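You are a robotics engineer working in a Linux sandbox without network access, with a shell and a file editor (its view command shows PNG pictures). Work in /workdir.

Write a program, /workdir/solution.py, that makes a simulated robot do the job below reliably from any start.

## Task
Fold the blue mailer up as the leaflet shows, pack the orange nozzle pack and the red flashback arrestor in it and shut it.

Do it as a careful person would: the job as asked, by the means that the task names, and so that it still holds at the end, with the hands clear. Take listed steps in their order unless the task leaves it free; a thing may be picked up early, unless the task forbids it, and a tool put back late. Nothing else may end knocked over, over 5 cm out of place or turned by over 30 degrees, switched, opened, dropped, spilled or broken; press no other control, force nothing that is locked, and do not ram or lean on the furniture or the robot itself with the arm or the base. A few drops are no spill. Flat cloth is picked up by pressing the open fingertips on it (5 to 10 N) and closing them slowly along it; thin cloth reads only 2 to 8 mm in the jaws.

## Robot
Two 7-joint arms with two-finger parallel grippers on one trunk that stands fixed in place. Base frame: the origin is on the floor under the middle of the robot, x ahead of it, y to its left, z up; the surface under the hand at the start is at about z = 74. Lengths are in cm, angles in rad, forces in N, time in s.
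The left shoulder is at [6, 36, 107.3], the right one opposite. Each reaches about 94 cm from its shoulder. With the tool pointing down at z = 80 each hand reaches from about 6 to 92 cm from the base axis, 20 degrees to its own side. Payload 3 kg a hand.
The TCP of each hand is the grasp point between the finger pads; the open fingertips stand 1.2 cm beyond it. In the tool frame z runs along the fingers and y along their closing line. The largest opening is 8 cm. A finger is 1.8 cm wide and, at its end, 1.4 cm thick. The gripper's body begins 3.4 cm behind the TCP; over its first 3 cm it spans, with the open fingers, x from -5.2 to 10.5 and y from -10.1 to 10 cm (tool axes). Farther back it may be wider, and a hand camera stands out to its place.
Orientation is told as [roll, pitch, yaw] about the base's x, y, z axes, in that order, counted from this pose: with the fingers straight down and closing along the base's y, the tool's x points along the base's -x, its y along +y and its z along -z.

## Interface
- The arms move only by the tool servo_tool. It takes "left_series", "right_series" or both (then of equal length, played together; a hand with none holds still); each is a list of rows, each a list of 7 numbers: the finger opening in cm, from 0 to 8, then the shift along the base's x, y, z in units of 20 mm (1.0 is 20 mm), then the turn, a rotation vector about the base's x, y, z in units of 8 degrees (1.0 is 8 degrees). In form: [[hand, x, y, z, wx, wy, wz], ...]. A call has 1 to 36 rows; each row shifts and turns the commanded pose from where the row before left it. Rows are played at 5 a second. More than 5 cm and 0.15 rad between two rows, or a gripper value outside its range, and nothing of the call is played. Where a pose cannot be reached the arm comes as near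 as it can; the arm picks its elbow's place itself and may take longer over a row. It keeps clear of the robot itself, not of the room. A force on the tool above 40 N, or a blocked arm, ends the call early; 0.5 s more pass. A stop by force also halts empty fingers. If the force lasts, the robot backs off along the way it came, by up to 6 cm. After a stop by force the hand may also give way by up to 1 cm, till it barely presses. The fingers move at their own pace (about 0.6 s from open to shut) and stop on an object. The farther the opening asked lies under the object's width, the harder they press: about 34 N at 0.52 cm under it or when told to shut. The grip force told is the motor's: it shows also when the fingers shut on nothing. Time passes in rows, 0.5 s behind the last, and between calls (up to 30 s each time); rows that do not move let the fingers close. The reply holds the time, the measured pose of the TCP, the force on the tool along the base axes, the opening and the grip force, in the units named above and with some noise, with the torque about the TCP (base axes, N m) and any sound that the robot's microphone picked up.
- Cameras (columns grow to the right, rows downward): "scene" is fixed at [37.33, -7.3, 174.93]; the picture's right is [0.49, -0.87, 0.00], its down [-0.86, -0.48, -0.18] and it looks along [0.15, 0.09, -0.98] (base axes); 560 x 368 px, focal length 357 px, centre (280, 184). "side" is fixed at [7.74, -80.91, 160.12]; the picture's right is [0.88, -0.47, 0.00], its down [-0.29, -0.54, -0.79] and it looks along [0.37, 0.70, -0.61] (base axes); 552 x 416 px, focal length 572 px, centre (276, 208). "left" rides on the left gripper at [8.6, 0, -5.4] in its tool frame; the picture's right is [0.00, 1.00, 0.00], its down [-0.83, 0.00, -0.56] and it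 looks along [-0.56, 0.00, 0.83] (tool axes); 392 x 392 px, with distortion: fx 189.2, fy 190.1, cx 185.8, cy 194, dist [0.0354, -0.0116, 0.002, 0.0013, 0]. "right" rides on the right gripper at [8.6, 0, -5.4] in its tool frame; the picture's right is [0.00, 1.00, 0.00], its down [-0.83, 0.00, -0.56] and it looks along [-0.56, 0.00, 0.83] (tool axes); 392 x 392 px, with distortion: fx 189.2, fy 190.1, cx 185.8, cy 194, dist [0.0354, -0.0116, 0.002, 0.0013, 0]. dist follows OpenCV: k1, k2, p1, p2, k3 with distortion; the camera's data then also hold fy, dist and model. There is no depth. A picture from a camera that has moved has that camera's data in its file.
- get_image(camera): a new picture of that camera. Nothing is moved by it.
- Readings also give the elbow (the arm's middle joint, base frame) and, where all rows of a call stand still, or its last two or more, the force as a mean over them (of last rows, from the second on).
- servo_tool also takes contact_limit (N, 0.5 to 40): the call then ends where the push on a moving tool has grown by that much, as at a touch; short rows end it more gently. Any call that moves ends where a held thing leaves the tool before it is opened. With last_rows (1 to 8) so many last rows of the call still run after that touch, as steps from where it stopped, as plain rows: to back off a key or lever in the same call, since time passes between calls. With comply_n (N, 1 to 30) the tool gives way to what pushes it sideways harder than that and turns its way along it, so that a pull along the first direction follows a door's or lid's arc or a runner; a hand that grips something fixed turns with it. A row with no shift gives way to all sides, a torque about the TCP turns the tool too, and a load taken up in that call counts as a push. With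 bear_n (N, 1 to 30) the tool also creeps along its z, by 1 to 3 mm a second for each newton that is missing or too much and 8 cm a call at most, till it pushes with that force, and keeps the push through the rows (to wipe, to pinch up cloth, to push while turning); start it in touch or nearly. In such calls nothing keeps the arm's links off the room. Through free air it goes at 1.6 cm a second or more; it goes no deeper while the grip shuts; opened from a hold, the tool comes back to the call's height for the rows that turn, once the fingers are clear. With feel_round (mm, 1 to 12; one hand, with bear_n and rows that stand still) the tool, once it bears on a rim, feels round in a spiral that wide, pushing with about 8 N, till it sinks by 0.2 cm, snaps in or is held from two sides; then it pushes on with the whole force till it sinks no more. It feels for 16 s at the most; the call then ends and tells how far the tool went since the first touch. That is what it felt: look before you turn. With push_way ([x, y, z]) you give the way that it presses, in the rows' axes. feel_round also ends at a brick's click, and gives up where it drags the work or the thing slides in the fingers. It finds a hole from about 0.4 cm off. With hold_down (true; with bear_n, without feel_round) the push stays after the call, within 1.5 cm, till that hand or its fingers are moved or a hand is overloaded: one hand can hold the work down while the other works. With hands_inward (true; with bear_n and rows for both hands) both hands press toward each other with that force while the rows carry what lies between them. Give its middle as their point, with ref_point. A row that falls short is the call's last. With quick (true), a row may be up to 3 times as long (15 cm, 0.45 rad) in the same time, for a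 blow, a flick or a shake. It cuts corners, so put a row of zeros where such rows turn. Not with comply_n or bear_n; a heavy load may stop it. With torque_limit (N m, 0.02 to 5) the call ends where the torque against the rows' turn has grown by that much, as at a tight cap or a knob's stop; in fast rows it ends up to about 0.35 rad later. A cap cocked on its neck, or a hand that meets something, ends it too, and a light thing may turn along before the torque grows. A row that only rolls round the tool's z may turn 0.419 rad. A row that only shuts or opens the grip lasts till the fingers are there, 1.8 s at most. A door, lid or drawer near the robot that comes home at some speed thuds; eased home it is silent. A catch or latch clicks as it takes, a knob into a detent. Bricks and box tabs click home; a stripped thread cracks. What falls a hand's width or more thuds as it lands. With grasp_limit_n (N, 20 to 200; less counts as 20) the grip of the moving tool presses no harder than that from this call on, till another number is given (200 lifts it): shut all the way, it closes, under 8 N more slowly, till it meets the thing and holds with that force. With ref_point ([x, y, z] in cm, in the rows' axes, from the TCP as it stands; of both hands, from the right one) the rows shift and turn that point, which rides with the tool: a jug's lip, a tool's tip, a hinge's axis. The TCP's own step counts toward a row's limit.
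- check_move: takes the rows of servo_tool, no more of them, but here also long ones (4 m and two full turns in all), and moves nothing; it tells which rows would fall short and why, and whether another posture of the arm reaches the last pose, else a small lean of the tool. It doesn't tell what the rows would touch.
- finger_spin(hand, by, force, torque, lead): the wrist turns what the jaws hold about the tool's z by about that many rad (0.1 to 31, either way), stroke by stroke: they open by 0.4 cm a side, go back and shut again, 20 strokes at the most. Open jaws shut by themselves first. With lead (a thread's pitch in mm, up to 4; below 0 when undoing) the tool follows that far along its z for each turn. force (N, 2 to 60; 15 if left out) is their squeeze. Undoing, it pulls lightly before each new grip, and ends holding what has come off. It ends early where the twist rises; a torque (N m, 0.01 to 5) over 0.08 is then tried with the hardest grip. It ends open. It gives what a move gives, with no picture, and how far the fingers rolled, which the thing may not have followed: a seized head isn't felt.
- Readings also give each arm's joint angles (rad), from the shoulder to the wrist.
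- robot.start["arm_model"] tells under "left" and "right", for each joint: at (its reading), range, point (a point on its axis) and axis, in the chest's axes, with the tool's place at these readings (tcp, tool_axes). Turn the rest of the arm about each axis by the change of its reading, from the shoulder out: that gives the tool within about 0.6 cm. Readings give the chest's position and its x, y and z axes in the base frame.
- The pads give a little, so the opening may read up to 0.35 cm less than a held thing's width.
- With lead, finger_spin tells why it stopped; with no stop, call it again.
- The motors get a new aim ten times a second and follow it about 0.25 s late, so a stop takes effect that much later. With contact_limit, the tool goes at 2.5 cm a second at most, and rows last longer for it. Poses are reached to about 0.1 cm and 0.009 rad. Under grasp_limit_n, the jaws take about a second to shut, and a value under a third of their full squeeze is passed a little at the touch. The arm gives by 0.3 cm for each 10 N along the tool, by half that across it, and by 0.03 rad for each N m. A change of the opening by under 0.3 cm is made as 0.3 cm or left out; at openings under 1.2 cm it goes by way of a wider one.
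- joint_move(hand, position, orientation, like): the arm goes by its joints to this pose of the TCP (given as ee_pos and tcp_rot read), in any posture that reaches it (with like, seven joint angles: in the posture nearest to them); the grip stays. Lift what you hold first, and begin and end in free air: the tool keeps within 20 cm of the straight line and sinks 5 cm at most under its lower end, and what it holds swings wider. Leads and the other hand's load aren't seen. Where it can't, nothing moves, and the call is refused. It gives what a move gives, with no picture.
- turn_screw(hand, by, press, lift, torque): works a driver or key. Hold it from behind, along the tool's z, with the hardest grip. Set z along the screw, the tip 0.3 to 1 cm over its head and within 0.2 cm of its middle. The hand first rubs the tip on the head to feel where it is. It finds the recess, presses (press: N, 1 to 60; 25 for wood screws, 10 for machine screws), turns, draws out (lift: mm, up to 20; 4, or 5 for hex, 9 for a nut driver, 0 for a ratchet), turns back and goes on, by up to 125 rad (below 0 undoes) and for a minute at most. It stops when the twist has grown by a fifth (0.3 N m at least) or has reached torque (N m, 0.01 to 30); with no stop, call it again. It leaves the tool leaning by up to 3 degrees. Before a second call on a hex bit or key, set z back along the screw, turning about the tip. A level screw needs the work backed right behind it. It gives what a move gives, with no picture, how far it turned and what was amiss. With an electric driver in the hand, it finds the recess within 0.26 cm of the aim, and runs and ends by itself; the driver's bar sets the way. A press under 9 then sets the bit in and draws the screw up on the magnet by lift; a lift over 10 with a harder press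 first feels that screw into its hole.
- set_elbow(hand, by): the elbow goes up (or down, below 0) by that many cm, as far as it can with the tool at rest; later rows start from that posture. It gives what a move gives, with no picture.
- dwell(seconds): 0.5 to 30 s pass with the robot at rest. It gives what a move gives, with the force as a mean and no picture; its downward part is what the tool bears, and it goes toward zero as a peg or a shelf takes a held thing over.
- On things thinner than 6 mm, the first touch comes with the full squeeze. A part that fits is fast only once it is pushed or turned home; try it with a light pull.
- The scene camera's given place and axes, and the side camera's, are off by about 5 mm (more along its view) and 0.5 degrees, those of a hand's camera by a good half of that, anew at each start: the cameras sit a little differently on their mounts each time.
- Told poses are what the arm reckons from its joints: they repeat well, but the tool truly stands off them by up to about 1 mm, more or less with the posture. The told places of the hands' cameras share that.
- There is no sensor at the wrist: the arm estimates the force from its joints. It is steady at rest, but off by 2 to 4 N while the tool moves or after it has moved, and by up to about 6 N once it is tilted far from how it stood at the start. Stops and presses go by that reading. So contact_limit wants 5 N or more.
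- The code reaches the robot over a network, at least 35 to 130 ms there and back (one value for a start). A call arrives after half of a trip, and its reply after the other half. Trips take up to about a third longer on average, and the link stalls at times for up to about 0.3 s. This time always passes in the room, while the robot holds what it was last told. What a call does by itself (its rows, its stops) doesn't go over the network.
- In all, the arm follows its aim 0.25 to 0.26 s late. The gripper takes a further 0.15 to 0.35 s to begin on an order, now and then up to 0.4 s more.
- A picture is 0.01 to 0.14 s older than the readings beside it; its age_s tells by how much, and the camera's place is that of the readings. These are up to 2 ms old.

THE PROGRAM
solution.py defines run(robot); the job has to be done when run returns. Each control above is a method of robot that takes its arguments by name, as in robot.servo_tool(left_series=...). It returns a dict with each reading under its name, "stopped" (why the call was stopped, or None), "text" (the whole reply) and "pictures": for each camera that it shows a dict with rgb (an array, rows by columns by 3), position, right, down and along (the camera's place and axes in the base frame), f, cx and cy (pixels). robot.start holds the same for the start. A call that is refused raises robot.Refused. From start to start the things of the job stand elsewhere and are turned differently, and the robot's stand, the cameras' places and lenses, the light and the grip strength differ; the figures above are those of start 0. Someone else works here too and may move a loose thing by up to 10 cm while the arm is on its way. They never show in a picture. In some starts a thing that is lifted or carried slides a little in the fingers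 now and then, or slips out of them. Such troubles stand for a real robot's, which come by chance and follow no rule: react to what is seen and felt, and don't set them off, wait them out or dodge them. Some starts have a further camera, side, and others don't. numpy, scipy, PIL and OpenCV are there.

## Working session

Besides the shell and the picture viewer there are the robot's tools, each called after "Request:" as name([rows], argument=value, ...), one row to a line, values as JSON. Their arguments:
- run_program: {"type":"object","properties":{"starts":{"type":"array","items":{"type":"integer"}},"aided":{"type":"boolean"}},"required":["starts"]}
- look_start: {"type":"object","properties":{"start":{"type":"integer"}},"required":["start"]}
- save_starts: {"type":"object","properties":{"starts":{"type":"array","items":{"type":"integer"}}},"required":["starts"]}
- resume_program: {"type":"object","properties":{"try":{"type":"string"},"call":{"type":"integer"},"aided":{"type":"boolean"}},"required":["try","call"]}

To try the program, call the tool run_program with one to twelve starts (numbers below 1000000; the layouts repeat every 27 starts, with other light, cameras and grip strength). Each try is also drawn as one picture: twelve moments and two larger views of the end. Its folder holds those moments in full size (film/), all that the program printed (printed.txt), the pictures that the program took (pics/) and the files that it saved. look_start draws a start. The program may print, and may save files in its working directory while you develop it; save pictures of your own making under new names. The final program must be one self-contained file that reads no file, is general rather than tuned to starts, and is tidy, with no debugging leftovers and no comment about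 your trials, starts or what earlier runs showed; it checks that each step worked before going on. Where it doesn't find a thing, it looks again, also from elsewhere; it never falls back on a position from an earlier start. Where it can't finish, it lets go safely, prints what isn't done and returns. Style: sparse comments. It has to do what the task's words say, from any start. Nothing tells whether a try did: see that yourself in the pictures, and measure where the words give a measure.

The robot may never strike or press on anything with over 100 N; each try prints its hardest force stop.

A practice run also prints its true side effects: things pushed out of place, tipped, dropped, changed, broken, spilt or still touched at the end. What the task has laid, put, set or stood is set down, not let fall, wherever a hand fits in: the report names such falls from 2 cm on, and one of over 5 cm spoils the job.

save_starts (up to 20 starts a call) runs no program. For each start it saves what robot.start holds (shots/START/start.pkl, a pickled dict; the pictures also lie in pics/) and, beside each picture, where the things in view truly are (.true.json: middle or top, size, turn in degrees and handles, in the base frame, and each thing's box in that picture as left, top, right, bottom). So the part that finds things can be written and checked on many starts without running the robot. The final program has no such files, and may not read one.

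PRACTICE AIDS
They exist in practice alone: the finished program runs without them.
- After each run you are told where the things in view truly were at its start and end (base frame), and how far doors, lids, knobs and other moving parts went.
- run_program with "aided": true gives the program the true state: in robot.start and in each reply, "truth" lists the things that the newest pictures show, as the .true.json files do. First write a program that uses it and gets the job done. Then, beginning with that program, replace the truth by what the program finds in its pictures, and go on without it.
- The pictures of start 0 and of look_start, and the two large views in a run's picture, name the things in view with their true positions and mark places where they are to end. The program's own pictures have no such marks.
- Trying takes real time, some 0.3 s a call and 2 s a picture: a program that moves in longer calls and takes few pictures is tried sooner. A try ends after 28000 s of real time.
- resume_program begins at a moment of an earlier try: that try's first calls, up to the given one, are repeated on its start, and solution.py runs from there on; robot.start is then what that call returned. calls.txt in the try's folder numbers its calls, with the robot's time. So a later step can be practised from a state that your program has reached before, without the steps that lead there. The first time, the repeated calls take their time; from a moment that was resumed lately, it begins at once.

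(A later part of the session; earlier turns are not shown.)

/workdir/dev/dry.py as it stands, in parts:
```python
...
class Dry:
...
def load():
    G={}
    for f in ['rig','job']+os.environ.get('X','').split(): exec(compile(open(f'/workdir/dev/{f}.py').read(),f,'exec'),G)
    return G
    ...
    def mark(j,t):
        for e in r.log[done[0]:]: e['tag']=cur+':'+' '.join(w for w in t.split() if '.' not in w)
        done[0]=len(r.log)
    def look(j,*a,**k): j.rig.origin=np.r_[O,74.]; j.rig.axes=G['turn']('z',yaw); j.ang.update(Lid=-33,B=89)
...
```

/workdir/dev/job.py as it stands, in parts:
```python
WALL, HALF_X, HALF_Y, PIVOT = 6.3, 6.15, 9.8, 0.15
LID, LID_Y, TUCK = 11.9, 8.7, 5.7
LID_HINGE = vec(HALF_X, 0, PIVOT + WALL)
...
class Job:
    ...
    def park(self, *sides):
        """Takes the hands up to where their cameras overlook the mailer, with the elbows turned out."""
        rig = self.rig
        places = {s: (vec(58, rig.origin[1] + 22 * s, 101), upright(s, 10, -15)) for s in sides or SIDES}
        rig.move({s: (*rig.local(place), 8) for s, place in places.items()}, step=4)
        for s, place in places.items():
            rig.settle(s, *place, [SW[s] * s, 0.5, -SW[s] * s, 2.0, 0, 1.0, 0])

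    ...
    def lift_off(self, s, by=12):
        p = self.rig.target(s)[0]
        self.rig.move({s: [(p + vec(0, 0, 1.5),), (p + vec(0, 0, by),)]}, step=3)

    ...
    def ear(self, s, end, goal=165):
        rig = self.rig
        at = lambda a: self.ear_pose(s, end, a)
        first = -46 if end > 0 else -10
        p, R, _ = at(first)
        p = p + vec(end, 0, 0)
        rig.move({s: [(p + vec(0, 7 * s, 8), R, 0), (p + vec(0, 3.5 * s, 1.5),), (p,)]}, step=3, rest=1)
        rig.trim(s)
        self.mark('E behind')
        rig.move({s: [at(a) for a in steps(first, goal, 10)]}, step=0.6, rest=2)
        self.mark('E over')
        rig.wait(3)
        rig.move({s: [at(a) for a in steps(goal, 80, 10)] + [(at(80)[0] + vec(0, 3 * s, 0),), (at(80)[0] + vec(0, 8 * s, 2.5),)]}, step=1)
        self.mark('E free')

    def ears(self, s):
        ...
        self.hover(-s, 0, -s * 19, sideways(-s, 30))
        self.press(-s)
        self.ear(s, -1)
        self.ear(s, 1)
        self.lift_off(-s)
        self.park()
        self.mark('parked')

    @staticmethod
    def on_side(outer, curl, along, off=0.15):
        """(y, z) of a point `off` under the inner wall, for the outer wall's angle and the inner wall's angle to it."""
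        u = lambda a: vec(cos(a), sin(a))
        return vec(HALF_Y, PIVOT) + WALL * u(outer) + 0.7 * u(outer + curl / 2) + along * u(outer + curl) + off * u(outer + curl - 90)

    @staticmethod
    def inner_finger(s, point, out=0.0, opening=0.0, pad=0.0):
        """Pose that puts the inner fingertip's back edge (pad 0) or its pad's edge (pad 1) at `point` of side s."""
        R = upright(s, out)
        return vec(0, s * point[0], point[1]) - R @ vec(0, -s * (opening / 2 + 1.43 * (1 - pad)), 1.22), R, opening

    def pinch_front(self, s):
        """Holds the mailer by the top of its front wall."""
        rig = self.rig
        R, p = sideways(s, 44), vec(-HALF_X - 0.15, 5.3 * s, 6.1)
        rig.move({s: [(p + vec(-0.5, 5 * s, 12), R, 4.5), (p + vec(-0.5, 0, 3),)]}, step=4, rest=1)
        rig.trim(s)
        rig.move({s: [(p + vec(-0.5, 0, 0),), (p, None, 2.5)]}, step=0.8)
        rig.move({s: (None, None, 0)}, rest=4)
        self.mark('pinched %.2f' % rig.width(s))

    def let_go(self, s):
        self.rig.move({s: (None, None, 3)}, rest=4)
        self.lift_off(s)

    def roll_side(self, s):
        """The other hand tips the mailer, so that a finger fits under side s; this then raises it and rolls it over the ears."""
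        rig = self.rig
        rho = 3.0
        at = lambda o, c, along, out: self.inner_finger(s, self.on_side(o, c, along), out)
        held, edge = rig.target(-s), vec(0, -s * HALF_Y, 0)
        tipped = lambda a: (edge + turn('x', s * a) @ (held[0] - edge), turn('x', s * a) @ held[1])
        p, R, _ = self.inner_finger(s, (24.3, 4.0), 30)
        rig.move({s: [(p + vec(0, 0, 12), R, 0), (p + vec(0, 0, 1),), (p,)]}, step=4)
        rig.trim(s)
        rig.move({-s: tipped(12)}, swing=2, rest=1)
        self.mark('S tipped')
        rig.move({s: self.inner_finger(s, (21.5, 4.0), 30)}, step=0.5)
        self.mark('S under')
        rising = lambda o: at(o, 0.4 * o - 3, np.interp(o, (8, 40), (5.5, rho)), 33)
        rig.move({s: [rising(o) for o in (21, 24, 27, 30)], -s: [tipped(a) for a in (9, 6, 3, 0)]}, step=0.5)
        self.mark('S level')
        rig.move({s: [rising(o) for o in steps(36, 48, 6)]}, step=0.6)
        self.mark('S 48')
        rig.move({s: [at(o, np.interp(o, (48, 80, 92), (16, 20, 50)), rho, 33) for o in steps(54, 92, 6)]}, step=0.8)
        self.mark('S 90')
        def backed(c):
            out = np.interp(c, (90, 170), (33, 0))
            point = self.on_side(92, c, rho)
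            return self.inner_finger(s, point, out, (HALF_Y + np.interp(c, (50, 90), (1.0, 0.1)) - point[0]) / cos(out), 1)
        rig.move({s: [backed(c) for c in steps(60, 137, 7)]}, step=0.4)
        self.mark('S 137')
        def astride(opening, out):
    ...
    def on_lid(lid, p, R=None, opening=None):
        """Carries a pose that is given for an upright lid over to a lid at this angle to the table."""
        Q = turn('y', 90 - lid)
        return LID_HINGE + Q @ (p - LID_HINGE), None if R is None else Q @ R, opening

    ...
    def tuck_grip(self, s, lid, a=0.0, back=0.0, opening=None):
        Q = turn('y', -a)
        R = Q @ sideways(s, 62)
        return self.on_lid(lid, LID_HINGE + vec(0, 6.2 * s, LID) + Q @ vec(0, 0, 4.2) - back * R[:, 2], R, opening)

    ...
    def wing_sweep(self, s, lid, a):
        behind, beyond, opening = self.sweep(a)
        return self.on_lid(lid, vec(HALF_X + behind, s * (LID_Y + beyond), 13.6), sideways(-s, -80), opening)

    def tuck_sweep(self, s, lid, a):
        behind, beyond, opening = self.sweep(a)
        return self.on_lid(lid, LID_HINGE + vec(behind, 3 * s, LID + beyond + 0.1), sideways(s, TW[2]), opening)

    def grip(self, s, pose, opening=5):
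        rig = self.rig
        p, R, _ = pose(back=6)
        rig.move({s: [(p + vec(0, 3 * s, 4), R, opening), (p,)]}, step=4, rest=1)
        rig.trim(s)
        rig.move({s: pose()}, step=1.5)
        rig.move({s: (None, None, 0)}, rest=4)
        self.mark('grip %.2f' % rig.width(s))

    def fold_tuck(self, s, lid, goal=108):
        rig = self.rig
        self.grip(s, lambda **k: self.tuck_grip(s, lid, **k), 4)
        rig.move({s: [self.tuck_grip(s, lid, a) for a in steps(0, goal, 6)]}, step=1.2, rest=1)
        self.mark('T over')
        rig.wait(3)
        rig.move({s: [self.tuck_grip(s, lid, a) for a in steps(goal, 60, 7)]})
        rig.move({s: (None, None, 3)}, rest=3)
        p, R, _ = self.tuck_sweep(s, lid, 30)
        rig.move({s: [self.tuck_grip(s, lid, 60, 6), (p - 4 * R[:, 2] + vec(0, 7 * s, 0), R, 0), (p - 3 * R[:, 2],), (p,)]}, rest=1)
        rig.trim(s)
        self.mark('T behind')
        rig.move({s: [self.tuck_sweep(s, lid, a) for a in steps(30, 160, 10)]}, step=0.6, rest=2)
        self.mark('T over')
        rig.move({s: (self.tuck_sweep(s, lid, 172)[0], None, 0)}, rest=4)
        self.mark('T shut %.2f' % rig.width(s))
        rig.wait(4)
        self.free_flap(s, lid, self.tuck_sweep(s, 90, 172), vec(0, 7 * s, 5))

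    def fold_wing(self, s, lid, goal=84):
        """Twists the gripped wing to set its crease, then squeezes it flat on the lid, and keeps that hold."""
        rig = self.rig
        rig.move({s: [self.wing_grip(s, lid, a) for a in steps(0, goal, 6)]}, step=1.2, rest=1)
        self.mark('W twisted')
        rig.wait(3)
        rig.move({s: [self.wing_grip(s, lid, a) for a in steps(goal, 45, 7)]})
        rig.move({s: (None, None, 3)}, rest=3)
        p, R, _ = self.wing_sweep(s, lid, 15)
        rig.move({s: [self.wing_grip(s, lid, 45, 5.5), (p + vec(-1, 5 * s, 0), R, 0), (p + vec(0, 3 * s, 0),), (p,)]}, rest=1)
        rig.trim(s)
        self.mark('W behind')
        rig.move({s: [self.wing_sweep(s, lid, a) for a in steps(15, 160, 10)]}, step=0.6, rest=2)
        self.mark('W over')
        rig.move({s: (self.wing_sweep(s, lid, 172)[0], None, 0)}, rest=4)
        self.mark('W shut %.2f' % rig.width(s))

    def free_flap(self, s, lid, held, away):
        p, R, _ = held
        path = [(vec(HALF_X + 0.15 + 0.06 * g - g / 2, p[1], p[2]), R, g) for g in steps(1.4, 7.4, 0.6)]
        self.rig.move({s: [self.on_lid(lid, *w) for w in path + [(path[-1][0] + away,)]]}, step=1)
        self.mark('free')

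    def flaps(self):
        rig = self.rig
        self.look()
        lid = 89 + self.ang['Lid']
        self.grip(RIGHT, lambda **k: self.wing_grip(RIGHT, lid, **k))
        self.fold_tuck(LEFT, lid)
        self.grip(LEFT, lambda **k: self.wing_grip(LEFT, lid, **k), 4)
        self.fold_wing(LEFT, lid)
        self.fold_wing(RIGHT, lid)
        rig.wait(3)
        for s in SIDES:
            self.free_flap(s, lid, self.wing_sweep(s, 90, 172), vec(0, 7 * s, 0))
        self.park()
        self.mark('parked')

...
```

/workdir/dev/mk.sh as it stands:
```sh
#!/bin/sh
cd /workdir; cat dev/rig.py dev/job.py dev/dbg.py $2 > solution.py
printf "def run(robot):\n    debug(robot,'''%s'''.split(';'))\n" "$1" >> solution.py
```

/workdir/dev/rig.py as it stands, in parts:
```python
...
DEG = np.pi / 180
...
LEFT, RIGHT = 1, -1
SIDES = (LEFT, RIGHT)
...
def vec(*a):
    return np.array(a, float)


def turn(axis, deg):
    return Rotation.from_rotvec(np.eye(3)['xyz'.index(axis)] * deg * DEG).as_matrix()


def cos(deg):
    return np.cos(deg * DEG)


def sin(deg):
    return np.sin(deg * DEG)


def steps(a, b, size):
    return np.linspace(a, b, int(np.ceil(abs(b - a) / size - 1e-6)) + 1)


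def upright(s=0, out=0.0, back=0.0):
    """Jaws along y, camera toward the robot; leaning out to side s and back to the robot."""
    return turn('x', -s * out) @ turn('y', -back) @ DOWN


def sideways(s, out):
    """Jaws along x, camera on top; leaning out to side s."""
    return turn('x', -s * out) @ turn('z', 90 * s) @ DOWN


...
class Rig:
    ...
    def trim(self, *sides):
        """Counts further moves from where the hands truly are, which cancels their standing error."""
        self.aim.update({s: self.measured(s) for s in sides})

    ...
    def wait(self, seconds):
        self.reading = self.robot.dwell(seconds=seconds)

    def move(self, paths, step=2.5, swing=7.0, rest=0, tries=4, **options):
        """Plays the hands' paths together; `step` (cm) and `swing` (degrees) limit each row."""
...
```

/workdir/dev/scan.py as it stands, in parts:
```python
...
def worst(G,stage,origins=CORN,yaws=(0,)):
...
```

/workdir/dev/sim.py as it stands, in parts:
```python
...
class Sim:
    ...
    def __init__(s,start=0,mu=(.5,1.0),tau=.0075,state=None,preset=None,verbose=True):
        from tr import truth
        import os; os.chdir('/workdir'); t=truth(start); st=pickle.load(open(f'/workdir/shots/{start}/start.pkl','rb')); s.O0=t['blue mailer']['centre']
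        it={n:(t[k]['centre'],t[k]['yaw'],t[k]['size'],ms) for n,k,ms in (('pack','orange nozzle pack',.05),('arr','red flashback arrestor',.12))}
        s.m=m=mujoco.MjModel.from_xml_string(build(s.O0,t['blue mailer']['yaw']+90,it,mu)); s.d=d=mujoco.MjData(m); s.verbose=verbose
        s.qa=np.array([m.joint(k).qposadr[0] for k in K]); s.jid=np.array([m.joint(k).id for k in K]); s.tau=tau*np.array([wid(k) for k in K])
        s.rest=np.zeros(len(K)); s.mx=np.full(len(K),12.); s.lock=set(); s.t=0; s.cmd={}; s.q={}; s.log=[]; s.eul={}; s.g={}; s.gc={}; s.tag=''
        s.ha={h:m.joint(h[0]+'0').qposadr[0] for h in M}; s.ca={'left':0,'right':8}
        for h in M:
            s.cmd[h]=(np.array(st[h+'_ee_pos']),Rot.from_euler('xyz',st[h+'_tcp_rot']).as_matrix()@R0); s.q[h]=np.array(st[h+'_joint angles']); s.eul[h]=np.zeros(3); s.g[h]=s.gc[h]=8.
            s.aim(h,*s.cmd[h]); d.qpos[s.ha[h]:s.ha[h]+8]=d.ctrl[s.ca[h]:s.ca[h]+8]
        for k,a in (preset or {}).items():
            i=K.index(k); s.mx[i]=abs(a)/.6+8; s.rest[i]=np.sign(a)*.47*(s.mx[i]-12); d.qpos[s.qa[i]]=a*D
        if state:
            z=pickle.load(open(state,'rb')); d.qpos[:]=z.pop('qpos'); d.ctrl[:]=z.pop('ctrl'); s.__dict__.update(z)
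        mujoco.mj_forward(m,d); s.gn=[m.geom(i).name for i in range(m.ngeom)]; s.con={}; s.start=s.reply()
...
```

Request:
resume_program(try="042_start0", call=125, aided=true)

```text
start 0: the program ran to its end; ended at 531 s after 69 calls; force stops 0; side effects: none; picture: runs/048_start0/film.png
truly, at the start (base frame, cm): blue mailer middle [47.5, 8.0, 74.1], turned -90.0 degrees; orange nozzle pack middle [52.2, 41.3, 74.9], turned 89.0 degrees; blue mailer inside top [47.9, 8.0, 74.3], turned -90.0 degrees; red flashback arrestor middle [57.6, -24.7, 75.0], turned -64.0 degrees; blue mailer left inner wall middle [47.5, 27.9, 74.1], turned to 0.0 degrees (shut 90.0, open 0.0); blue mailer left wall top middle [47.5, 24.5, 74.1], turned to 0.0 degrees (shut 90.0, open 0.0); blue mailer right wall top middle [47.5, -8.5, 74.1], turned to 0.0 degrees (shut 90.0, open 0.0); blue mailer right outer wall middle [47.5, -5.0, 74.1], turned to 0.0 degrees (shut 90.0, open 0.0); blue mailer right inner wall middle [47.5, -11.9, 74.1], turned to 0.0 degrees (shut 90.0, open 0.0); blue mailer left outer wall middle [47.5, 21.0, 74.1], turned to 0.0 degrees (shut 90.0, open 0.0); blue mailer left front ear middle [38.3, 20.3, 74.1], turned to -0.0 degrees (shut 90.0, open 0.0); blue mailer right back ear middle [56.7, -4.2, 74.1], turned to 0.0 degrees (shut 90.0, open 0.0); blue mailer right front ear middle [38.3, -4.2, 74.1], turned to -0.0 degrees (shut 90.0, open 0.0); blue mailer left back ear middle [56.7, 20.3, 74.1], turned to 0.0 degrees (shut 90.0, open 0.0); blue mailer back wall middle [56.8, 8.0, 74.1], turned to -0.0 degrees (shut 90.0, open 0.0); blue mailer front wall middle [38.2, 8.0, 74.1], turned to 0.0 degrees (shut 90.0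, open 0.0)
truly, at the end (base frame, cm): blue mailer middle [48.1, 14.5, 74.1], turned -102.0 degrees; orange nozzle pack middle [49.3, 18.2, 75.2], turned 168.0 degrees; blue mailer inside top [48.5, 14.4, 74.3], turned -102.0 degrees; red flashback arrestor middle [47.6, 10.7, 75.3], turned -13.0 degrees; blue mailer right lid wing middle [55.5, 1.7, 85.4], turned to -0.5 degrees (shut 90.0, open 0.0); blue mailer tuck flap middle [58.5, 12.3, 91.4], turned to 101.5 degrees (shut 90.0, open 0.0); blue mailer left lid wing middle [61.3, 20.9, 84.1], turned to -83.1 degrees (shut 90.0, open 0.0); blue mailer lid middle [57.6, 12.5, 85.4], turned to -34.2 degrees (shut 90.0, open 0.0); blue mailer left wall top middle [50.0, 23.8, 80.5], turned to 88.2 degrees (shut 90.0, open 0.0); blue mailer right wall top middle [46.2, 5.1, 80.5], turned to 88.9 degrees (shut 90.0, open 0.0); blue mailer left back ear middle [53.4, 23.1, 77.2], turned to 89.6 degrees (shut 90.0, open 0.0); blue mailer left outer wall middle [50.1, 24.1, 77.3], turned to 89.6 degrees (shut 90.0, open 0.0); blue mailer left inner wall middle [50.0, 23.4, 77.4], turned to 91.2 degrees (shut 90.0, open 0.0); blue mailer left front ear middle [46.7, 24.5, 77.2], turned to 89.5 degrees (shut 90.0, open 0.0); blue mailer right outer wall middle [46.1, 4.8, 77.3], turned to 89.6 degrees (shut 90.0, open 0.0); blue mailer back wall middle [54.2, 13.2, 77.3], turned to 89.0 degrees (shut 90.0, open 0.0)
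truly, parts that move: blue mailer left inner wall turns from 90 (shut) to 0 (open) degrees: 0 at the start, 0 to 91.2 on the way, 91.2 at the end; blue mailer left wall top turns from 90 (shut) to 0 (open) degrees: 0 at the start, 0 to 88.9 on the way, 88.2 at the end; blue mailer right wall top turns from 90 (shut) to 0 (open) degrees: 0 at the start, 0 to 89.3 on the way, 88.9 at the end; blue mailer right outer wall turns from 90 (shut) to 0 (open) degrees: 0 at the start, 0 to 89.6 on the way, 89.6 at the end; blue mailer right inner wall turns from 90 (shut) to 0 (open) degrees: 0 at the start, 0 to 90.4 on the way, 90.4 at the end; blue mailer left outer wall turns from 90 (shut) to 0 (open) degrees: 0 at the start, 0 to 90.4 on the way, 89.6 at the end; blue mailer left front ear turns from 90 (shut) to 0 (open) degrees: -0 at the start, -0 to 90.9 on the way, 89.5 at the end; blue mailer right back ear turns from 90 (shut) to 0 (open) degrees: 0 at the start, 0 to 89.5 on the way, 89.5 at the end
== done park calls 3
[6] grip 0.24 le-0.00,-0.01,-0.11 F=90 B=89 Lid=-34 lFe=90? lO=90? lT=89 lI=90 rFe=90 rO=90 rT=89 rI=90 @48.6,8.1,0.0 y1
[9] grip 0.28 
[10] T over T=108 @48.6,8.0,-0.1 y1
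[14] T behind T=60 @48.6,8.0,0.0 y1
  NOTE stopped in row 22 (left hand): the held thing left the tool; the commanded pose is now the measured one
[17] T over le0.37,0.17,0.65 B=91 Lid=-38 T=152 lW=-4 rW=2 @48.2,7.6,0.0 y4
[18] T shut 0.49 T=172 lW=-8 @48.0,7.6,0.0 y4
[20] free le-0.07,0.02,-0.16 re0.11,0.17,0.20 Lid=-34 T=102 lW=-0 rW=5 @47.4,6.9,0.1 y8 t1
[23] grip 0.00 le0.12,0.13,-0.01 re0.06,0.01,0.32 Lid=-36 lW=-67 rW=13 @46.0,5.0,0.3 y18 t2
[24] W twisted le0.08,0.49,0.50 re0.28,-0.51,0.30 T=141 lW=-108 rW=21 @45.3,3.8,1.0 y25 t6
[28] W behind re0.06,0.16,0.32 T=102 lW=-62 rW=12 @46.2,5.0,0.0 y17
[29] W over le0.10,0.78,-0.10 re0.48,-0.85,0.31 Lid=-35 lW=-140 @46.4,4.0,0.2 y17 t2
[30] W shut 0.00 le0.03,0.48,-0.14 re0.36,-0.54,0.31  @46.3,4.3,0.2 y17 t2
[31] W twisted le0.11,0.32,-0.02 re-0.03,-0.16,-0.12 Lid=-42 rW=100 @44.9,6.3,1.8 y15 t9
[35] W behind Lid=-44 lW=-83 rW=-22 @50.7,11.6,0.2 y-22 t3
[36] W over le0.07,0.68,-0.17 re0.47,-0.83,0.09 Lid=-46 rW=10 @50.2,13.4,0.0 y-15
[37] W shut 0.98 le0.11,0.80,-0.16 re0.44,-0.83,0.23 rW=6 @50.2,13.5,0.0 y-14
[39] free le-0.00,0.15,-0.04 re0.16,0.14,0.12 B=89 Lid=-30 rW=4 @48.3,14.6,1.3 y-13 t13
[40] free re-0.00,0.20,-0.27 Lid=-34 rW=-0 @48.1,14.5,-0.1 y-12
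[43] parked F=90 B=89 Lid=-34 T=102 lFe=90 lO=90 lT=88 lI=91 lW=-83 rFe=90? rO=90 rT=89 rI=90?
== done flaps calls 43
[50] took 4.17 rBe=90?
[52] down 4.17  ora [1.1 3.6 1.7] y168 t13
[56] parked F=90 B=89 Lid=-34 T=102 lFe=90? lO=90 lT=88 lI=91 lW=-83 rFe=90? rBe=90? rO=90 rT=89 rI=90 ora [1.2 3.7 1.1] y168 t0
[63] took 2.10  ora [1.2 3.7 1.1] y168 t0
[65] down 2.10 re-0.04,0.12,-0.02  ora [1.2 3.7 1.1] y168 t0 red [-0.5 -3.5  1.7] y-13 t13
[69] parked F=90 B=89 Lid=-34 T=102 lFe=90? lO=90 lT=88 lI=91 lW=-83 rFe=90? rBe=90? rO=90? rT=89 rI=90? ora [1.2 3.7 1.1] y168 t0 red [-0.5 -3.8  1.2] y-13 t0
== done items calls 69
```

```bash
cd /workdir; python3 - <<'E'
s=open('dev/job.py').read()
a=s.index('    def tuck_sweep('); b=s.index('    def grip(')
s=s[:a]+s[b:]
a=s.index("        p, R, _ = self.tuck_sweep(s, lid, 30)"); b=s.index('    def fold_wing(')
s=s[:a]+'''        rig.move({s: [self.tuck_grip(s, lid, 60, 6), self.tuck_grip(s, lid, 20, 10)]})
        self.mark('T free')

'''+s[b:]
a=s.index('    def free_flap('); b=s.index('    def flaps(')
s=s[:a]+'''    def free_wing(self, s, lid):
        p, R, _ = self.wing_sweep(s, 90, 172)
        path = [(vec(HALF_X + 0.15 + 0.06 * g - g / 2, p[1], p[2]), R, g) for g in steps(1.4, 7.4, 0.6)]
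        self.rig.move({s: [self.on_lid(lid, *w) for w in path + [(path[-1][0] + vec(0, 7 * s, 0),)]]}, step=1)
        self.mark('W free')

'''+s[b:]
s=s.replace('''        rig.wait(3)
        for s in SIDES:
            self.free_flap(s, lid, self.wing_sweep(s, 90, 172), vec(0, 7 * s, 0))
''','''        rig.move({s: [self.wing_sweep(s, a, 172)[:2] for a in steps(lid, 125, 6)] for s in SIDES}, step=1, rest=2)
        self.mark('L over')
        rig.wait(3)
        rig.move({s: [self.wing_sweep(s, a, 172)[:2] for a in steps(125, 97, 6)] for s in SIDES}, step=1)
        for s in SIDES:
            self.free_wing(s, 97)
''')
s+='''
    @staticmethod
    def lid_point(lid, along, tuck=0.0, down=0.0):
        """Point on the outer face of the lid, or `down` its tuck flap."""
        u = lambda a: vec(cos(a), 0, sin(a))
        return LID_HINGE + along * u(lid) + down * u(lid + tuck) + 0.15 * u(lid + tuck - 90)

    def lid_finger(self, s, lid, along, tilt, opening=0.0):
        """Pose that puts the rear fingertip on the lid; the jaws lie along x, their front end raised by `tilt`."""
        R = turn('y', tilt) @ sideways(s, 15)
        rear = vec(cos(tilt), 0, -sin(tilt)) * (opening / 2 + 1.43 * np.interp(lid + tilt, (170, 190), (0, 1)))
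        if opening == 0:
            rear = rear - vec(cos(tilt), 0, -sin(tilt)) * 1.43 * np.interp(lid + tilt, (170, 190), (1, 0))
        return self.lid_point(lid, along) - rear - R @ vec(-0.9, 0, 1.22), R, opening

    def gable(self, s, lid, tuck):
        """One fingertip on the lid and one on the tuck flap."""
        across = self.lid_point(lid, LID, tuck, 3.6) - self.lid_point(lid, 7)
        return self.lid_finger(s, lid, 7, np.arctan2(across[2], -across[0]) / DEG, min(np.linalg.norm(across), 8))

    def shut(self, s=LEFT):
        rig = self.rig
        self.look()
        at = lambda a: self.lid_finger(s, a, np.interp(a, (100, 140), (9.5, 7)), 45)
        p, R, _ = at(76)
        rig.move({s: [(p + vec(1, 3 * s, 10), R, 0), (p + vec(1, 0, 4),), (p,)]}, step=3, rest=1)
        rig.trim(s)
        self.mark('L behind')
        rig.move({s: [at(a) for a in steps(80, 143, 6)]}, step=0.8)
        self.mark('L 143')
        rig.move({s: [self.lid_finger(s, 143, 7, 47, g) for g in steps(0.1, 8, 0.8)]}, step=0.5, rest=1)
        rig.move({s: [self.lid_finger(s, 143, 7, a, 8) for a in steps(47, 22, 5)]}, swing=4)
        self.mark('L astride')
        rig.move({s: [self.gable(s, 143, t) for t in steps(50, 112, 4)]}, step=0.4, swing=3, rest=2)
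        self.mark('T folded')
        rig.move({s: [self.gable(s, a, 112) for a in steps(143, 160, 3)]}, step=0.4, rest=1)
        self.mark('T in')
        rig.move({s: [self.lid_finger(s, 160, 7, a, g) for a, g in zip(np.linspace(-22, 0, 6), np.linspace(5.5, 8, 6))]}, step=0.5, rest=1)
        self.mark('T let go')
        rig.move({s: [self.lid_finger(s, a, 7, 0, 8) for a in steps(160, 182, 3)]}, step=0.3, rest=3)
        self.mark('L down')
        print(rig.reading['left_wrist_force'])
        self.lift_off(s, 8)
        self.park()
        self.mark('parked')
'''
open('dev/job.py','w').write(s)
E
cat > /tmp/s1.py <<'E'
import sys; sys.path.insert(0,'/workdir/dev')
import dry,scan
G=dry.load()
print(scan.fmt(scan.worst(G,'flaps')))
print(scan.fmt(scan.worst(G,'shut')))
E
time python3 /tmp/s1.py | grep -v '^\['; dev/mm 0 'park;items' B=90,F=90,Lid=-34,lO=90,lT=90,lI=90,lFe=90,lBe=90,rO=90,rT=90,rI=90,rFe=90,rBe=90 | tail -4;  dev/mm 0 'park;shut' B=90,F=90,Lid=12,T=62,lW=103,rW=103,lO=90,lT=90,lI=90,lFe=90,lBe=90,rO=90,rT=90,rI=90,rFe=90,rBe=90
```

```text
l 0.09 j7 (47.5, -2) L over | r 0.01 j7 (47.5, 13) L over
l -5.15 j4 (58.5, -2) L behind | r 0.81 j4 (47.5, -2) L behind
== done items calls 29
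  clr took 4.18 l.tip+|zoneL=-1.7 l.tip-|zoneL=-1.7
  clr took 2.19 r.tip+|zoneR=-1.7
  clr down 2.19 r.tip+|zoneR=-0.2
  NOTE a click
== done park calls 3
[4] L behind F=88 B=90 Lid=12 T=59 lFe=90 lBe=90 lO=90 lT=90 lI=90 lW=97 rFe=90 rBe=90 rO=90 rT=90 rI=90 rW=97 @47.5,8.0,0.0 y0 || 
[5] L 143 B=92 Lid=41 @46.2,8.0,0.2 y0 t2 || l.tip+|Lid=1.9 l.tip-|Lid=2.1
[7] L astride Lid=52 @45.4,8.0,0.6 y0 t6 || l.tip+|Lid=1.1 l.tip-|Lid=1.3
[8] T folded Lid=71 @47.3,8.0,0.0 y0 || l.tip+|Lid=2.7
[9] T in le-0.04,0.01,0.38 F=92 Lid=87 T=43 @47.4,8.0,0.0 y-0 || F|T=11 l.tip+|Lid=7 l.tip+|T=5
[10] T let go F=87 Lid=70 T=45 @47.2,8.0,0.0 y-0 || F|T=11 floor|lBe=5 floor|rBe=5 l.tip+|Lid=7 l.tip+|T=4 l.tip-|Lid=2.3
[11] L down le0.25,0.00,0.35 F=92 Lid=87 T=42 @46.7,8.0,0.0 y-0 || F|T=7 floor|lBe=7 floor|rBe=7 l.tip+|T=0.4 l.tip-|Lid=12
[np.float64(5.7648572291642495), np.float64(0.014059111430810844), np.float64(10.342164800643332)]
[15] parked F=87 B=90 Lid=50 T=44 lFe=90 lBe=90 lO=90 lT=90 lI=90 lW=97 rFe=90 rBe=90 rO=90 rT=90 rI=90 rW=97 @46.2,8.0,0.0 y-0 || REACH|left=32 l.tip+|T=0.5 l.tip-|Lid=1.6
== done shut calls 15
  clr T let go J|l6=0.0
  clr L down J|l6=0.0
  clr parked J|l6=0.0 J|l5=0.0
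real	0m2.394s
user	0m2.430s
sys	0m0.088s
```

```bash
cd /workdir; python3 - <<'E'
s=open('dev/job.py').read()
s=s.replace('steps(lid, 125, 6)','steps(lid, 116, 6)').replace('steps(125, 97, 6)','steps(116, 92, 6)').replace('self.free_wing(s, 97)','self.free_wing(s, 92)')
a=s.index('    def shut('); b=s.index("        self.mark('L astride')")
s=s[:a]+'''    def lower_lid(self, s=LEFT):
        rig = self.rig
        self.look()
        R = upright(s, 0, -5)
        at = lambda a: (self.lid_point(a, np.interp(a, (90, 150), (10.8, 9))) - R @ vec(0.9, 0, 1.22), R, 0)
        p = at(72)[0]
        rig.move({s: [(p + vec(1.5, 6 * s, 10), R, 0), (p + vec(1.5, 0, 5),), (p,)]}, step=3, rest=1)
        rig.trim(s)
        self.mark('L behind')
        for a, b in ((78, 100), (100, 120), (120, 140), (140, 160)):
            rig.move({s: [at(a) for a in steps(a, b, 5)]}, step=0.8)
            self.mark('L %d' % b)
        rig.wait(4)
        rig.move({s: [at(a) for a in steps(160, 110, 6)]}, step=1)
        self.lift_off(s, 8)
        self.park()
        self.mark('parked')

    def shut(self, s=LEFT):
        rig = self.rig
        self.look()
        p, R, _ = self.lid_finger(s, 112, 8.5, 38, 8)
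        rig.move({s: [(p + vec(0, 5 * s, 10), R, 8), (p + vec(0, 0, 4),), (p,)]}, step=3, rest=1)
        rig.trim(s)
        self.mark('L behind')
        rig.move({s: [self.lid_finger(s, a, np.interp(a, (112, 135), (8.5, 7)), np.interp(a, (112, 143), (38, 22)), 8) for a in steps(112, 143, 4)]}, step=0.8)
'''+s[b:]
open('dev/job.py','w').write(s)
s=open('dev/sim.py').read()
s=s.replace("        s.m=m=mujoco","        if os.environ.get('IN'): it={n:(np.r_[s.O0[:2],75.3]+[.4,y,0],0,it[n][2],ms) for n,y,ms in (('pack',3.7,.04),('arr',-3.8,.1))}\n        s.m=m=mujoco")
open('dev/sim.py','w').write(s)
E
cat > /tmp/s1.py <<'E'
import sys; sys.path.insert(0,'/workdir/dev')
import dry,scan
G=dry.load()
for st in 'flaps;lower_lid;shut'.split(';'): print(scan.fmt(scan.worst(G,st)))
E
time python3 /tmp/s1.py | grep -v '^\['; IN=1 dev/mm 0 'park;lower_lid;shut' B=90,F=90,Lid=2,T=62,lW=103,rW=103,lO=90,lT=90,lI=90,lFe=90,lBe=90,rO=90,rT=90,rI=90,rFe=90,rBe=90
```

```text
l 0.30 j7 (47.5, -2) L over | r 0.18 j7 (47.5, 13) L over
l 0.50 j4 (47.5, -2) L behind | r 0.81 j4 (47.5, -2) L behind
l -32.29 j5 (58.5, 13) parked | r 0.81 j4 (47.5, -2) L behind
  NOTE a click
== done park calls 3
[4] L behind F=88 B=89 Lid=2 T=59 lFe=90 lBe=90 lO=90 lT=90 lI=90 lW=97 rFe=90 rBe=90 rO=90 rT=90 rI=90 rW=97 @47.5,8.0,0.0 y0 || 
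[5] L 100 B=92 Lid=7 || l.tip+|Lid=0.4 l.tip-|Lid=0.4
[6] L 120 Lid=27 || l.tip+|Lid=1.0 l.tip-|Lid=1.0
[7] L 140 Lid=47 || l.tip+|Lid=1.0 l.tip-|Lid=1.2
[8] L 160 Lid=68 || l.tip+|Lid=0.8 l.tip-|Lid=1.1
[14] parked F=87 B=90 Lid=38 T=59 lFe=90 lBe=90 lO=90 lT=90 lI=90 lW=97 rFe=90 rBe=90 rO=90 rT=90 rI=90 rW=97 ora [0.4 3.7 1.1] y0 t0 red [ 0.4 -3.8  1.1] y0 t0 || l.tip+|Lid=0.6 l.tip-|Lid=0.8
== done lower_lid calls 14
[15] L behind  || 
[16] L astride B=92 Lid=50 || l.tip-|Lid=1.2
[17] T folded B=87 Lid=60 T=94 @48.1,8.0,0.0 y0 || l.tip+|T=4 l.tip-|Lid=1.2
[18] T in Lid=74 T=96 || F|T=27 l.tip+|T=17 l.tip-|Lid=17
[19] T let go B=90 Lid=71 T=99 || l.tip-|Lid=2.7
[20] L down B=92 Lid=90 T=89 || l.tip-|Lid=3
[np.float64(1.8311947324995117), np.float64(0.0028142418880747755), np.float64(2.0567297899751793)]
[24] parked F=87 B=92 Lid=89 T=90 lFe=90 lBe=90 lO=90 lT=90 lI=90 lW=97 rFe=90 rBe=90 rO=90 rT=90 rI=90 rW=97 ora [0.32 3.76 1.1 ] y-0 t0 red [ 0.29 -3.83  1.1 ] y-0 t0 || 
== done shut calls 24
  clr T in J|l6=0.0
real	0m2.685s
user	0m2.789s
sys	0m0.064s
```

```bash
cd /workdir; python3 - <<'E'
s=open('dev/job.py').read()
a=s.index('    def lid_finger('); b=s.index('    def lower_lid(')
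s=s[:a]+'''    def astride_lid(self, s, lid, along, opening, tilt=0.0):
        """Pose that puts the rear fingertip on the lid; the jaws lie along x, their front end raised by `tilt`."""
        R = turn('y', tilt) @ sideways(s, 15)
        return self.lid_point(lid, along) - vec(cos(tilt), 0, -sin(tilt)) * opening / 2 - R @ vec(-0.9, 0, 1.22), R, opening

    def gable(self, s, lid, tuck, depth=2.7):
        """One fingertip on the lid and one on the tuck flap, both `depth` under the crease between them."""
        along = LID - depth / sin(lid)
        gap = self.lid_point(lid, along)[0] - self.lid_point(lid, LID, tuck, depth / -sin(lid + tuck))[0]
        return self.astride_lid(s, lid, along, min(gap, 8))

'''+s[b:]
a=s.index("        p, R, _ = self.lid_finger(s, 112"); b=s.index("        self.mark('L down')")
s=s[:a]+'''        p, R, _ = self.astride_lid(s, 112, 9, 8, 20)
        rig.move({s: [(p + vec(0, 5 * s, 10), R, 8), (p + vec(0, 0, 4),), (p,)]}, step=3, rest=1)
        rig.trim(s)
        self.mark('L behind')
        rig.move({s: [self.astride_lid(s, a, np.interp(a, (112, 140), (9, 7)), 8, 20) for a in steps(112, 146, 4)]}, step=0.8)
        rig.move({s: self.gable(s, 146, 60)}, swing=3, step=0.4)
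        self.mark('L astride')
        rig.move({s: [self.gable(s, 146, t) for t in steps(66, 118, 4)]}, step=0.3, rest=3)
        self.mark('T folded')
        rig.move({s: [self.gable(s, a, 118) for a in steps(146, 160, 2)]}, step=0.3, rest=1)
        self.mark('T in')
        rig.move({s: [self.astride_lid(s, 160, a, 8) for a in steps(4, 7, 0.5)]}, step=0.5, rest=1)
        self.mark('T let go')
        rig.move({s: [self.astride_lid(s, a, 7, 8) for a in steps(160, 182, 3)]}, step=0.3, rest=3)
'''+s[b:]
open('dev/job.py','w').write(s)
E
cat > /tmp/s1.py <<'E'
import sys; sys.path.insert(0,'/workdir/dev')
import dry,scan
G=dry.load()
for st in 'shut'.split(';'): print(scan.fmt(scan.worst(G,st)))
E
time python3 /tmp/s1.py | grep -v '^\['; IN=1 dev/mm 0 'park;lower_lid;shut' B=90,F=90,Lid=2,T=62,lW=103,rW=103,lO=90,lT=90,lI=90,lFe=90,lBe=90,rO=90,rT=90,rI=90,rFe=90,rBe=90 | tail -12
```

```text
l 0.12 j7 (47.5, -2) parked | r 0.81 j4 (47.5, -2) L behind
[8] L 160 Lid=68 || l.tip+|Lid=0.8 l.tip-|Lid=1.1
[14] parked F=87 B=90 Lid=38 T=59 lFe=90 lBe=90 lO=90 lT=90 lI=90 lW=97 rFe=90 rBe=90 rO=90 rT=90 rI=90 rW=97 ora [0.4 3.7 1.1] y0 t0 red [ 0.4 -3.8  1.1] y0 t0 || l.tip+|Lid=0.6 l.tip-|Lid=0.8
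== done lower_lid calls 14
[15] L behind  || 
[17] L astride B=92 Lid=57 T=64 || l.tip+|T=1.3 l.tip-|Lid=1.5
[18] T folded le-0.06,0.03,0.15 B=88 T=110 || l.tip+|T=5 l.tip-|Lid=9
[19] T in le-0.20,0.06,0.22 B=87 Lid=76 T=80 @48.4,8.1,0.0 y0 || l.tip+|T=5 l.tip-|Lid=8
[20] T let go B=92 Lid=70 T=59 @48.4,8.1,0.0 y1 || l.tip+|T=1.4 l.tip-|Lid=1.9
[21] L down le0.05,-0.01,0.40 F=92 Lid=87 T=46 @48.3,8.1,0.0 y1 || F|T=7 l.tip-|Lid=12
[np.float64(1.0257728858847486), np.float64(-0.13710658198792203), np.float64(11.963070007811893)]
[25] parked F=87 B=89 Lid=50 T=48 lFe=90 lBe=90 lO=90 lT=90 lI=90 lW=97 rFe=90 rBe=90 rO=90 rT=90 rI=90 rW=97 ora [-0.23  3.57  1.1 ] y0 t0 red [-0.17 -3.94  1.1 ] y1 t0 || l.tip-|Lid=1.8
== done shut calls 25
real	0m0.970s
user	0m1.019s
sys	0m0.071s
```

```bash
cd /workdir; python3 - <<'E'
s=open('dev/job.py').read()
a=s.index('    def astride_lid('); b=s.index('    def lower_lid(')
s=s[:a]+'''    def astride_lid(self, s, lid, opening):
        """The rear fingertip on the lid, the front one before the tuck flap."""
        tilt = max(152 - lid, -8)
        R = turn('y', tilt) @ sideways(s, 15)
        return self.lid_point(lid, 5.8) - vec(cos(tilt), 0, -sin(tilt)) * opening / 2 - R @ vec(-0.9, 0, 1.22), R, opening

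'''+s[b:]
a=s.index("        p, R, _ = self.astride_lid(s, 112"); b=s.index("        self.mark('L down')")
s=s[:a]+'''        at = lambda a, opening=8: self.astride_lid(s, a, opening)
        p, R, _ = at(122)
        rig.move({s: [(p - 9 * R[:, 2] + vec(-4, 5 * s, 0), R, 8), (p - 3 * R[:, 2],)]}, step=3, rest=1)
        rig.trim(s)
        self.mark('L behind')
        rig.move({s: [at(a) for a in steps(122, 145, 4)]}, step=0.5)
        self.mark('L astride')
        rig.move({s: [at(145, g) for g in steps(7.65, 5.55, 0.35)]}, rest=3)
        self.mark('T folded')
        rig.move({s: [at(a, 5.55) for a in steps(145, 160, 2)]}, rest=1)
        self.mark('T in')
        rig.move({s: [at(160, g) for g in steps(5.9, 8, 0.35)]}, rest=2)
        self.mark('T let go')
        rig.move({s: [at(a) for a in steps(160, 183, 2)]}, rest=3)
'''+s[b:]
open('dev/job.py','w').write(s)
E
time python3 /tmp/s1.py | grep -v '^\['; IN=1 dev/mm 0 'park;lower_lid;shut' B=90,F=90,Lid=2,T=62,lW=103,rW=103,lO=90,lT=90,lI=90,lFe=90,lBe=90,rO=90,rT=90,rI=90,rFe=90,rBe=90 | tail -10;  sh dev/mk.sh 'park;items;flaps;lower_lid;shut'
```

```text
l 0.12 j7 (47.5, -2) parked | r 0.81 j4 (47.5, -2) L behind
== done lower_lid calls 14
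[15] L behind  || 
[16] L astride Lid=60 T=62 || l.tip+|T=1.9
[17] T folded le-0.13,0.04,0.17 B=87 T=96 @48.0,8.0,0.0 y0 || l.tip+|T=5 l.tip-|Lid=7
[18] T in Lid=76 @48.1,8.0,0.0 y0 || l.tip+|T=5 l.tip-|Lid=7
[19] T let go  || l.tip-|Lid=0.8
[20] L down B=89 Lid=93 T=86 || l.tip-|Lid=4
[np.float64(-0.7719589124490085), np.float64(-0.015066504315228713), np.float64(2.1285677876098816)]
[24] parked F=87 B=90 Lid=92 T=87 lFe=90 lBe=90 lO=90 lT=90 lI=90 lW=97 rFe=90 rBe=90 rO=90 rT=90 rI=90 rW=97 ora [0.28 3.73 1.1 ] y-0 t0 red [ 0.29 -3.83  1.1 ] y-0 t0 || 
== done shut calls 24
real	0m0.848s
user	0m0.971s
sys	0m0.061s
```

```bash
cd /workdir; python3 - <<'E'
s=open('dev/job.py').read()
s=s.replace("def astride_lid(self, s, lid, opening):","def astride_lid(self, s, lid, opening, tilt=None):").replace("tilt = max(152 - lid, -8)","tilt = max(152 - lid, -8) if tilt is None else tilt")
s=s.replace("at = lambda a, opening=8: self.astride_lid(s, a, opening)","at = lambda a, opening=8, tilt=None: self.astride_lid(s, a, opening, tilt)").replace("p, R, _ = at(122)","p, R, _ = at(122, 8, 26)")
s=s.replace("[at(a) for a in steps(122, 145, 4)]}, step=0.5)","[at(a, 8, 26) for a in steps(122, 145, 4)] + [at(145, 8, a) for a in steps(26, 7, 3)]}, step=0.5)")
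open('dev/job.py','w').write(s)
E
IN=1 dev/mm 0 'park;lower_lid;shut' B=90,F=90,Lid=2,T=62,lW=103,rW=103,lO=90,lT=90,lI=90,lFe=90,lBe=90,rO=90,rT=90,rI=90,rFe=90,rBe=90 | tail -10;  sh dev/mk.sh 'park;items;flaps;lower_lid;shut'
```

```text
== done lower_lid calls 14
[15] L behind  || 
[16] L astride Lid=60 T=63 || l.tip+|T=2.1 l.tip-|Lid=1.5
[17] T folded le-0.11,0.06,0.18 B=87 T=100 @47.9,8.1,0.0 y0 || l.tip+|T=5 l.tip-|Lid=8
[18] T in Lid=75 @47.9,8.0,0.0 y0 || l.tip+|T=5 l.tip-|Lid=8
[19] T let go B=89 Lid=72 T=98 @48.0,8.0,0.0 y0 || l.tip+|T=0.9 l.tip-|Lid=3.0
[20] L down Lid=92 T=87 || l.tip-|Lid=4
[np.float64(-0.47781212712970955), np.float64(-0.0003489823930920011), np.float64(2.2053076907050126)]
[24] parked F=87 B=91 Lid=91 T=88 lFe=90 lBe=90 lO=90 lT=90 lI=90 lW=97 rFe=90 rBe=90 rO=90 rT=90 rI=90 rW=97 ora [0.28 3.74 1.1 ] y-0 t0 red [ 0.27 -3.8   1.1 ] y-0 t0 || 
== done shut calls 24
```

Request:
resume_program(try="042_start0", call=125, aided=true)

```text
start 0: the program ran to its end; ended at 567 s after 86 calls; force stops 0; side effects: none; picture: runs/049_start0/film.png
truly, at the start (base frame, cm): blue mailer middle [47.5, 8.0, 74.1], turned -90.0 degrees; orange nozzle pack middle [52.2, 41.3, 74.9], turned 89.0 degrees; blue mailer inside top [47.9, 8.0, 74.3], turned -90.0 degrees; red flashback arrestor middle [57.6, -24.7, 75.0], turned -64.0 degrees; blue mailer left inner wall middle [47.5, 27.9, 74.1], turned to 0.0 degrees (shut 90.0, open 0.0); blue mailer left wall top middle [47.5, 24.5, 74.1], turned to 0.0 degrees (shut 90.0, open 0.0); blue mailer right wall top middle [47.5, -8.5, 74.1], turned to 0.0 degrees (shut 90.0, open 0.0); blue mailer right outer wall middle [47.5, -5.0, 74.1], turned to 0.0 degrees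 (shut 90.0, open 0.0); blue mailer right inner wall middle [47.5, -11.9, 74.1], turned to 0.0 degrees (shut 90.0, open 0.0); blue mailer left outer wall middle [47.5, 21.0, 74.1], turned to 0.0 degrees (shut 90.0, open 0.0); blue mailer left front ear middle [38.3, 20.3, 74.1], turned to -0.0 degrees (shut 90.0, open 0.0); blue mailer right back ear middle [56.7, -4.2, 74.1], turned to 0.0 degrees (shut 90.0, open 0.0); blue mailer right front ear middle [38.3, -4.2, 74.1], turned to -0.0 degrees (shut 90.0, open 0.0); blue mailer left back ear middle [56.7, 20.3, 74.1], turned to 0.0 degrees (shut 90.0, open 0.0); blue mailer back wall middle [56.8, 8.0, 74.1], turned to -0.0 degrees (shut 90.0, open 0.0); blue mailer front wall middle [38.2, 8.0, 74.1], turned to 0.0 degrees (shut 90.0, open 0.0)
truly, at the end (base frame, cm): blue mailer middle [50.4, 8.4, 74.1], turned -89.0 degrees; orange nozzle pack middle [50.0, 12.4, 75.2], turned 1.0 degrees; red flashback arrestor middle [50.0, 4.5, 75.3], turned 0.0 degrees; blue mailer right lid wing middle [50.4, 0.3, 82.5], turned to 102.9 degrees (shut 90.0, open 0.0); blue mailer right wall top middle [50.6, -1.1, 80.5], turned to 89.1 degrees (shut 90.0, open 0.0); blue mailer right outer wall middle [50.6, -1.4, 77.3], turned to 89.6 degrees (shut 90.0, open 0.0); blue mailer lid middle [51.8, 8.5, 84.2], turned to 50.2 degrees (shut 90.0, open 0.0); blue mailer tuck flap middle [44.4, 8.3, 87.2], turned to 52.6 degrees (shut 90.0, open 0.0); blue mailer back wall middle [56.5, 8.5, 77.3], turned to 91.2 degrees (shut 90.0, open 0.0); blue mailer front wall middle [44.3, 8.3, 77.3], turned to 90.7 degrees (shut 90.0, open 0.0); leaflet middle [90.5, 7.0, 87.3], turned -85.0 degrees
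truly, parts that move: blue mailer left inner wall turns from 90 (shut) to 0 (open) degrees: 0 at the start, 0 to 90.7 on the way, 90.7 at the end; blue mailer left wall top turns from 90 (shut) to 0 (open) degrees: 0 at the start, 0 to 88.9 on the way, 88.7 at the end; blue mailer right wall top turns from 90 (shut) to 0 (open) degrees: 0 at the start, 0 to 89.3 on the way, 89.1 at the end; blue mailer right outer wall turns from 90 (shut) to 0 (open) degrees: 0 at the start, 0 to 89.6 on the way, 89.6 at the end; blue mailer right inner wall turns from 90 (shut) to 0 (open) degrees: 0 at the start, 0 to 90.1 on the way, 90.1 at the end; blue mailer left outer wall turns from 90 (shut) to 0 (open) degrees: 0 at the start, 0 to 89.6 on the way, 89.6 at the end; blue mailer left front ear turns from 90 (shut) to 0 (open) degrees: -0 at the start, -0 to 89.5 on the way, 89.5 at the end; blue mailer right back ear turns from 90 (shut) to 0 (open) degrees: 0 at the start, 0 to 0 on the way, 0 at the end
== done park calls 3
[10] took 4.17 F=90 B=89 Lid=-34 lFe=90? lO=90 lT=89 lI=90 rFe=90? rO=90 rT=89 rI=90 @48.6,8.1,-0.1 y1
[12] down 4.17  ora [0.3 3.7 1.8] y1 t12
[16] parked F=90 B=89 Lid=-34 lFe=90? lO=90 lT=89 lI=90 rFe=90? rO=90 rT=89 rI=90 ora [0.3 3.9 1.1] y1 t0
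[23] took 2.10  ora [0.3 3.9 1.1] y1 t0
[25] down 2.10  ora [0.3 3.9 1.1] y1 t0 red [ 0.4 -3.7  1.7] y0 t13
[29] parked F=90 B=89 Lid=-34 lFe=90? lO=90? lT=89 lI=90 rFe=90? rO=90? rT=89 rI=90? ora [0.3 3.9 1.1] y1 t0 red [ 0.4 -3.9  1.2] y0 t0
== done items calls 29
[32] grip 0.24 
[35] grip 0.28 
[36] T over T=108 @48.6,8.0,-0.1 y1
[40] T free le0.02,-0.04,-0.12 T=60
[43] grip 0.28 
[44] W twisted le0.03,0.04,0.18 lW=83 @48.6,8.1,0.0 y1
[48] W behind lW=45 @48.7,8.1,-0.1 y1
[49] W over lW=157 @48.7,7.9,0.0 y1
[50] W shut 0.56 lW=172 @48.6,7.9,0.0 y1
[51] W twisted rW=85 @48.5,8.0,0.0 y1
[55] W behind rW=46 @48.6,7.7,0.0 y2
[56] W over le-0.05,0.16,-0.04 rW=159 @48.6,8.0,0.0 y2
[57] W shut 0.63 re0.06,-0.17,-0.00 rW=172 @48.6,8.0,0.0 y1
[58] L over le0.05,0.23,0.00 B=91 Lid=24 @48.7,8.1,-0.1 y1
[61] W free Lid=1 lW=104 @48.7,8.3,-0.1 y0
[62] W free rW=103 @48.8,8.4,-0.1 y1
[65] parked F=90 B=90 T=60 lFe=90? lO=90? lT=89 lI=91 lW=103 rFe=90? rO=90? rT=89 rI=90? rW=103 ora [-0.3  3.9  1.1] y1 t0 red [-0.2 -3.9  1.2] y0 t0
== done flaps calls 65
[66] L behind 
[67] L 100 Lid=9
[68] L 120 Lid=27
[69] L 140 Lid=48 @48.7,8.4,-0.1 y1
[70] L 160 Lid=68
[76] parked F=90 B=91 Lid=40 T=60 lFe=90? lO=90? lT=89 lI=91 lW=103 rFe=90? rO=90? rT=89 rI=90? rW=103 ora [-0.2  3.9  1.1] y2 t0 red [-0.2 -3.8  1.2] y0 t0
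== done lower_lid calls 76
[77] L behind 
[78] L astride le-0.10,0.08,0.10 Lid=58 T=71 @48.6,8.4,-0.1 y1
[79] T folded Lid=60 T=84 @50.1,8.4,-0.1 y1
[80] T in le-0.12,0.04,0.03 Lid=74 T=73 @50.6,8.4,-0.1 y1
[81] T let go le-0.04,0.06,0.17 Lid=72 T=61 @50.4,8.4,-0.1 y1
[82] L down le-0.05,0.01,0.52 Lid=86 T=50
[-2.5, 2.0, 12.3]
[86] parked F=91 B=91 Lid=50 T=53 lFe=90? lO=90? lT=89 lI=91 lW=103 rFe=90? rO=90? rT=89 rI=90? rW=103 ora [-0.4  4.   1.1] y1 t0 red [-0.4 -3.9  1.2] y0 t0
== done shut calls 86
```

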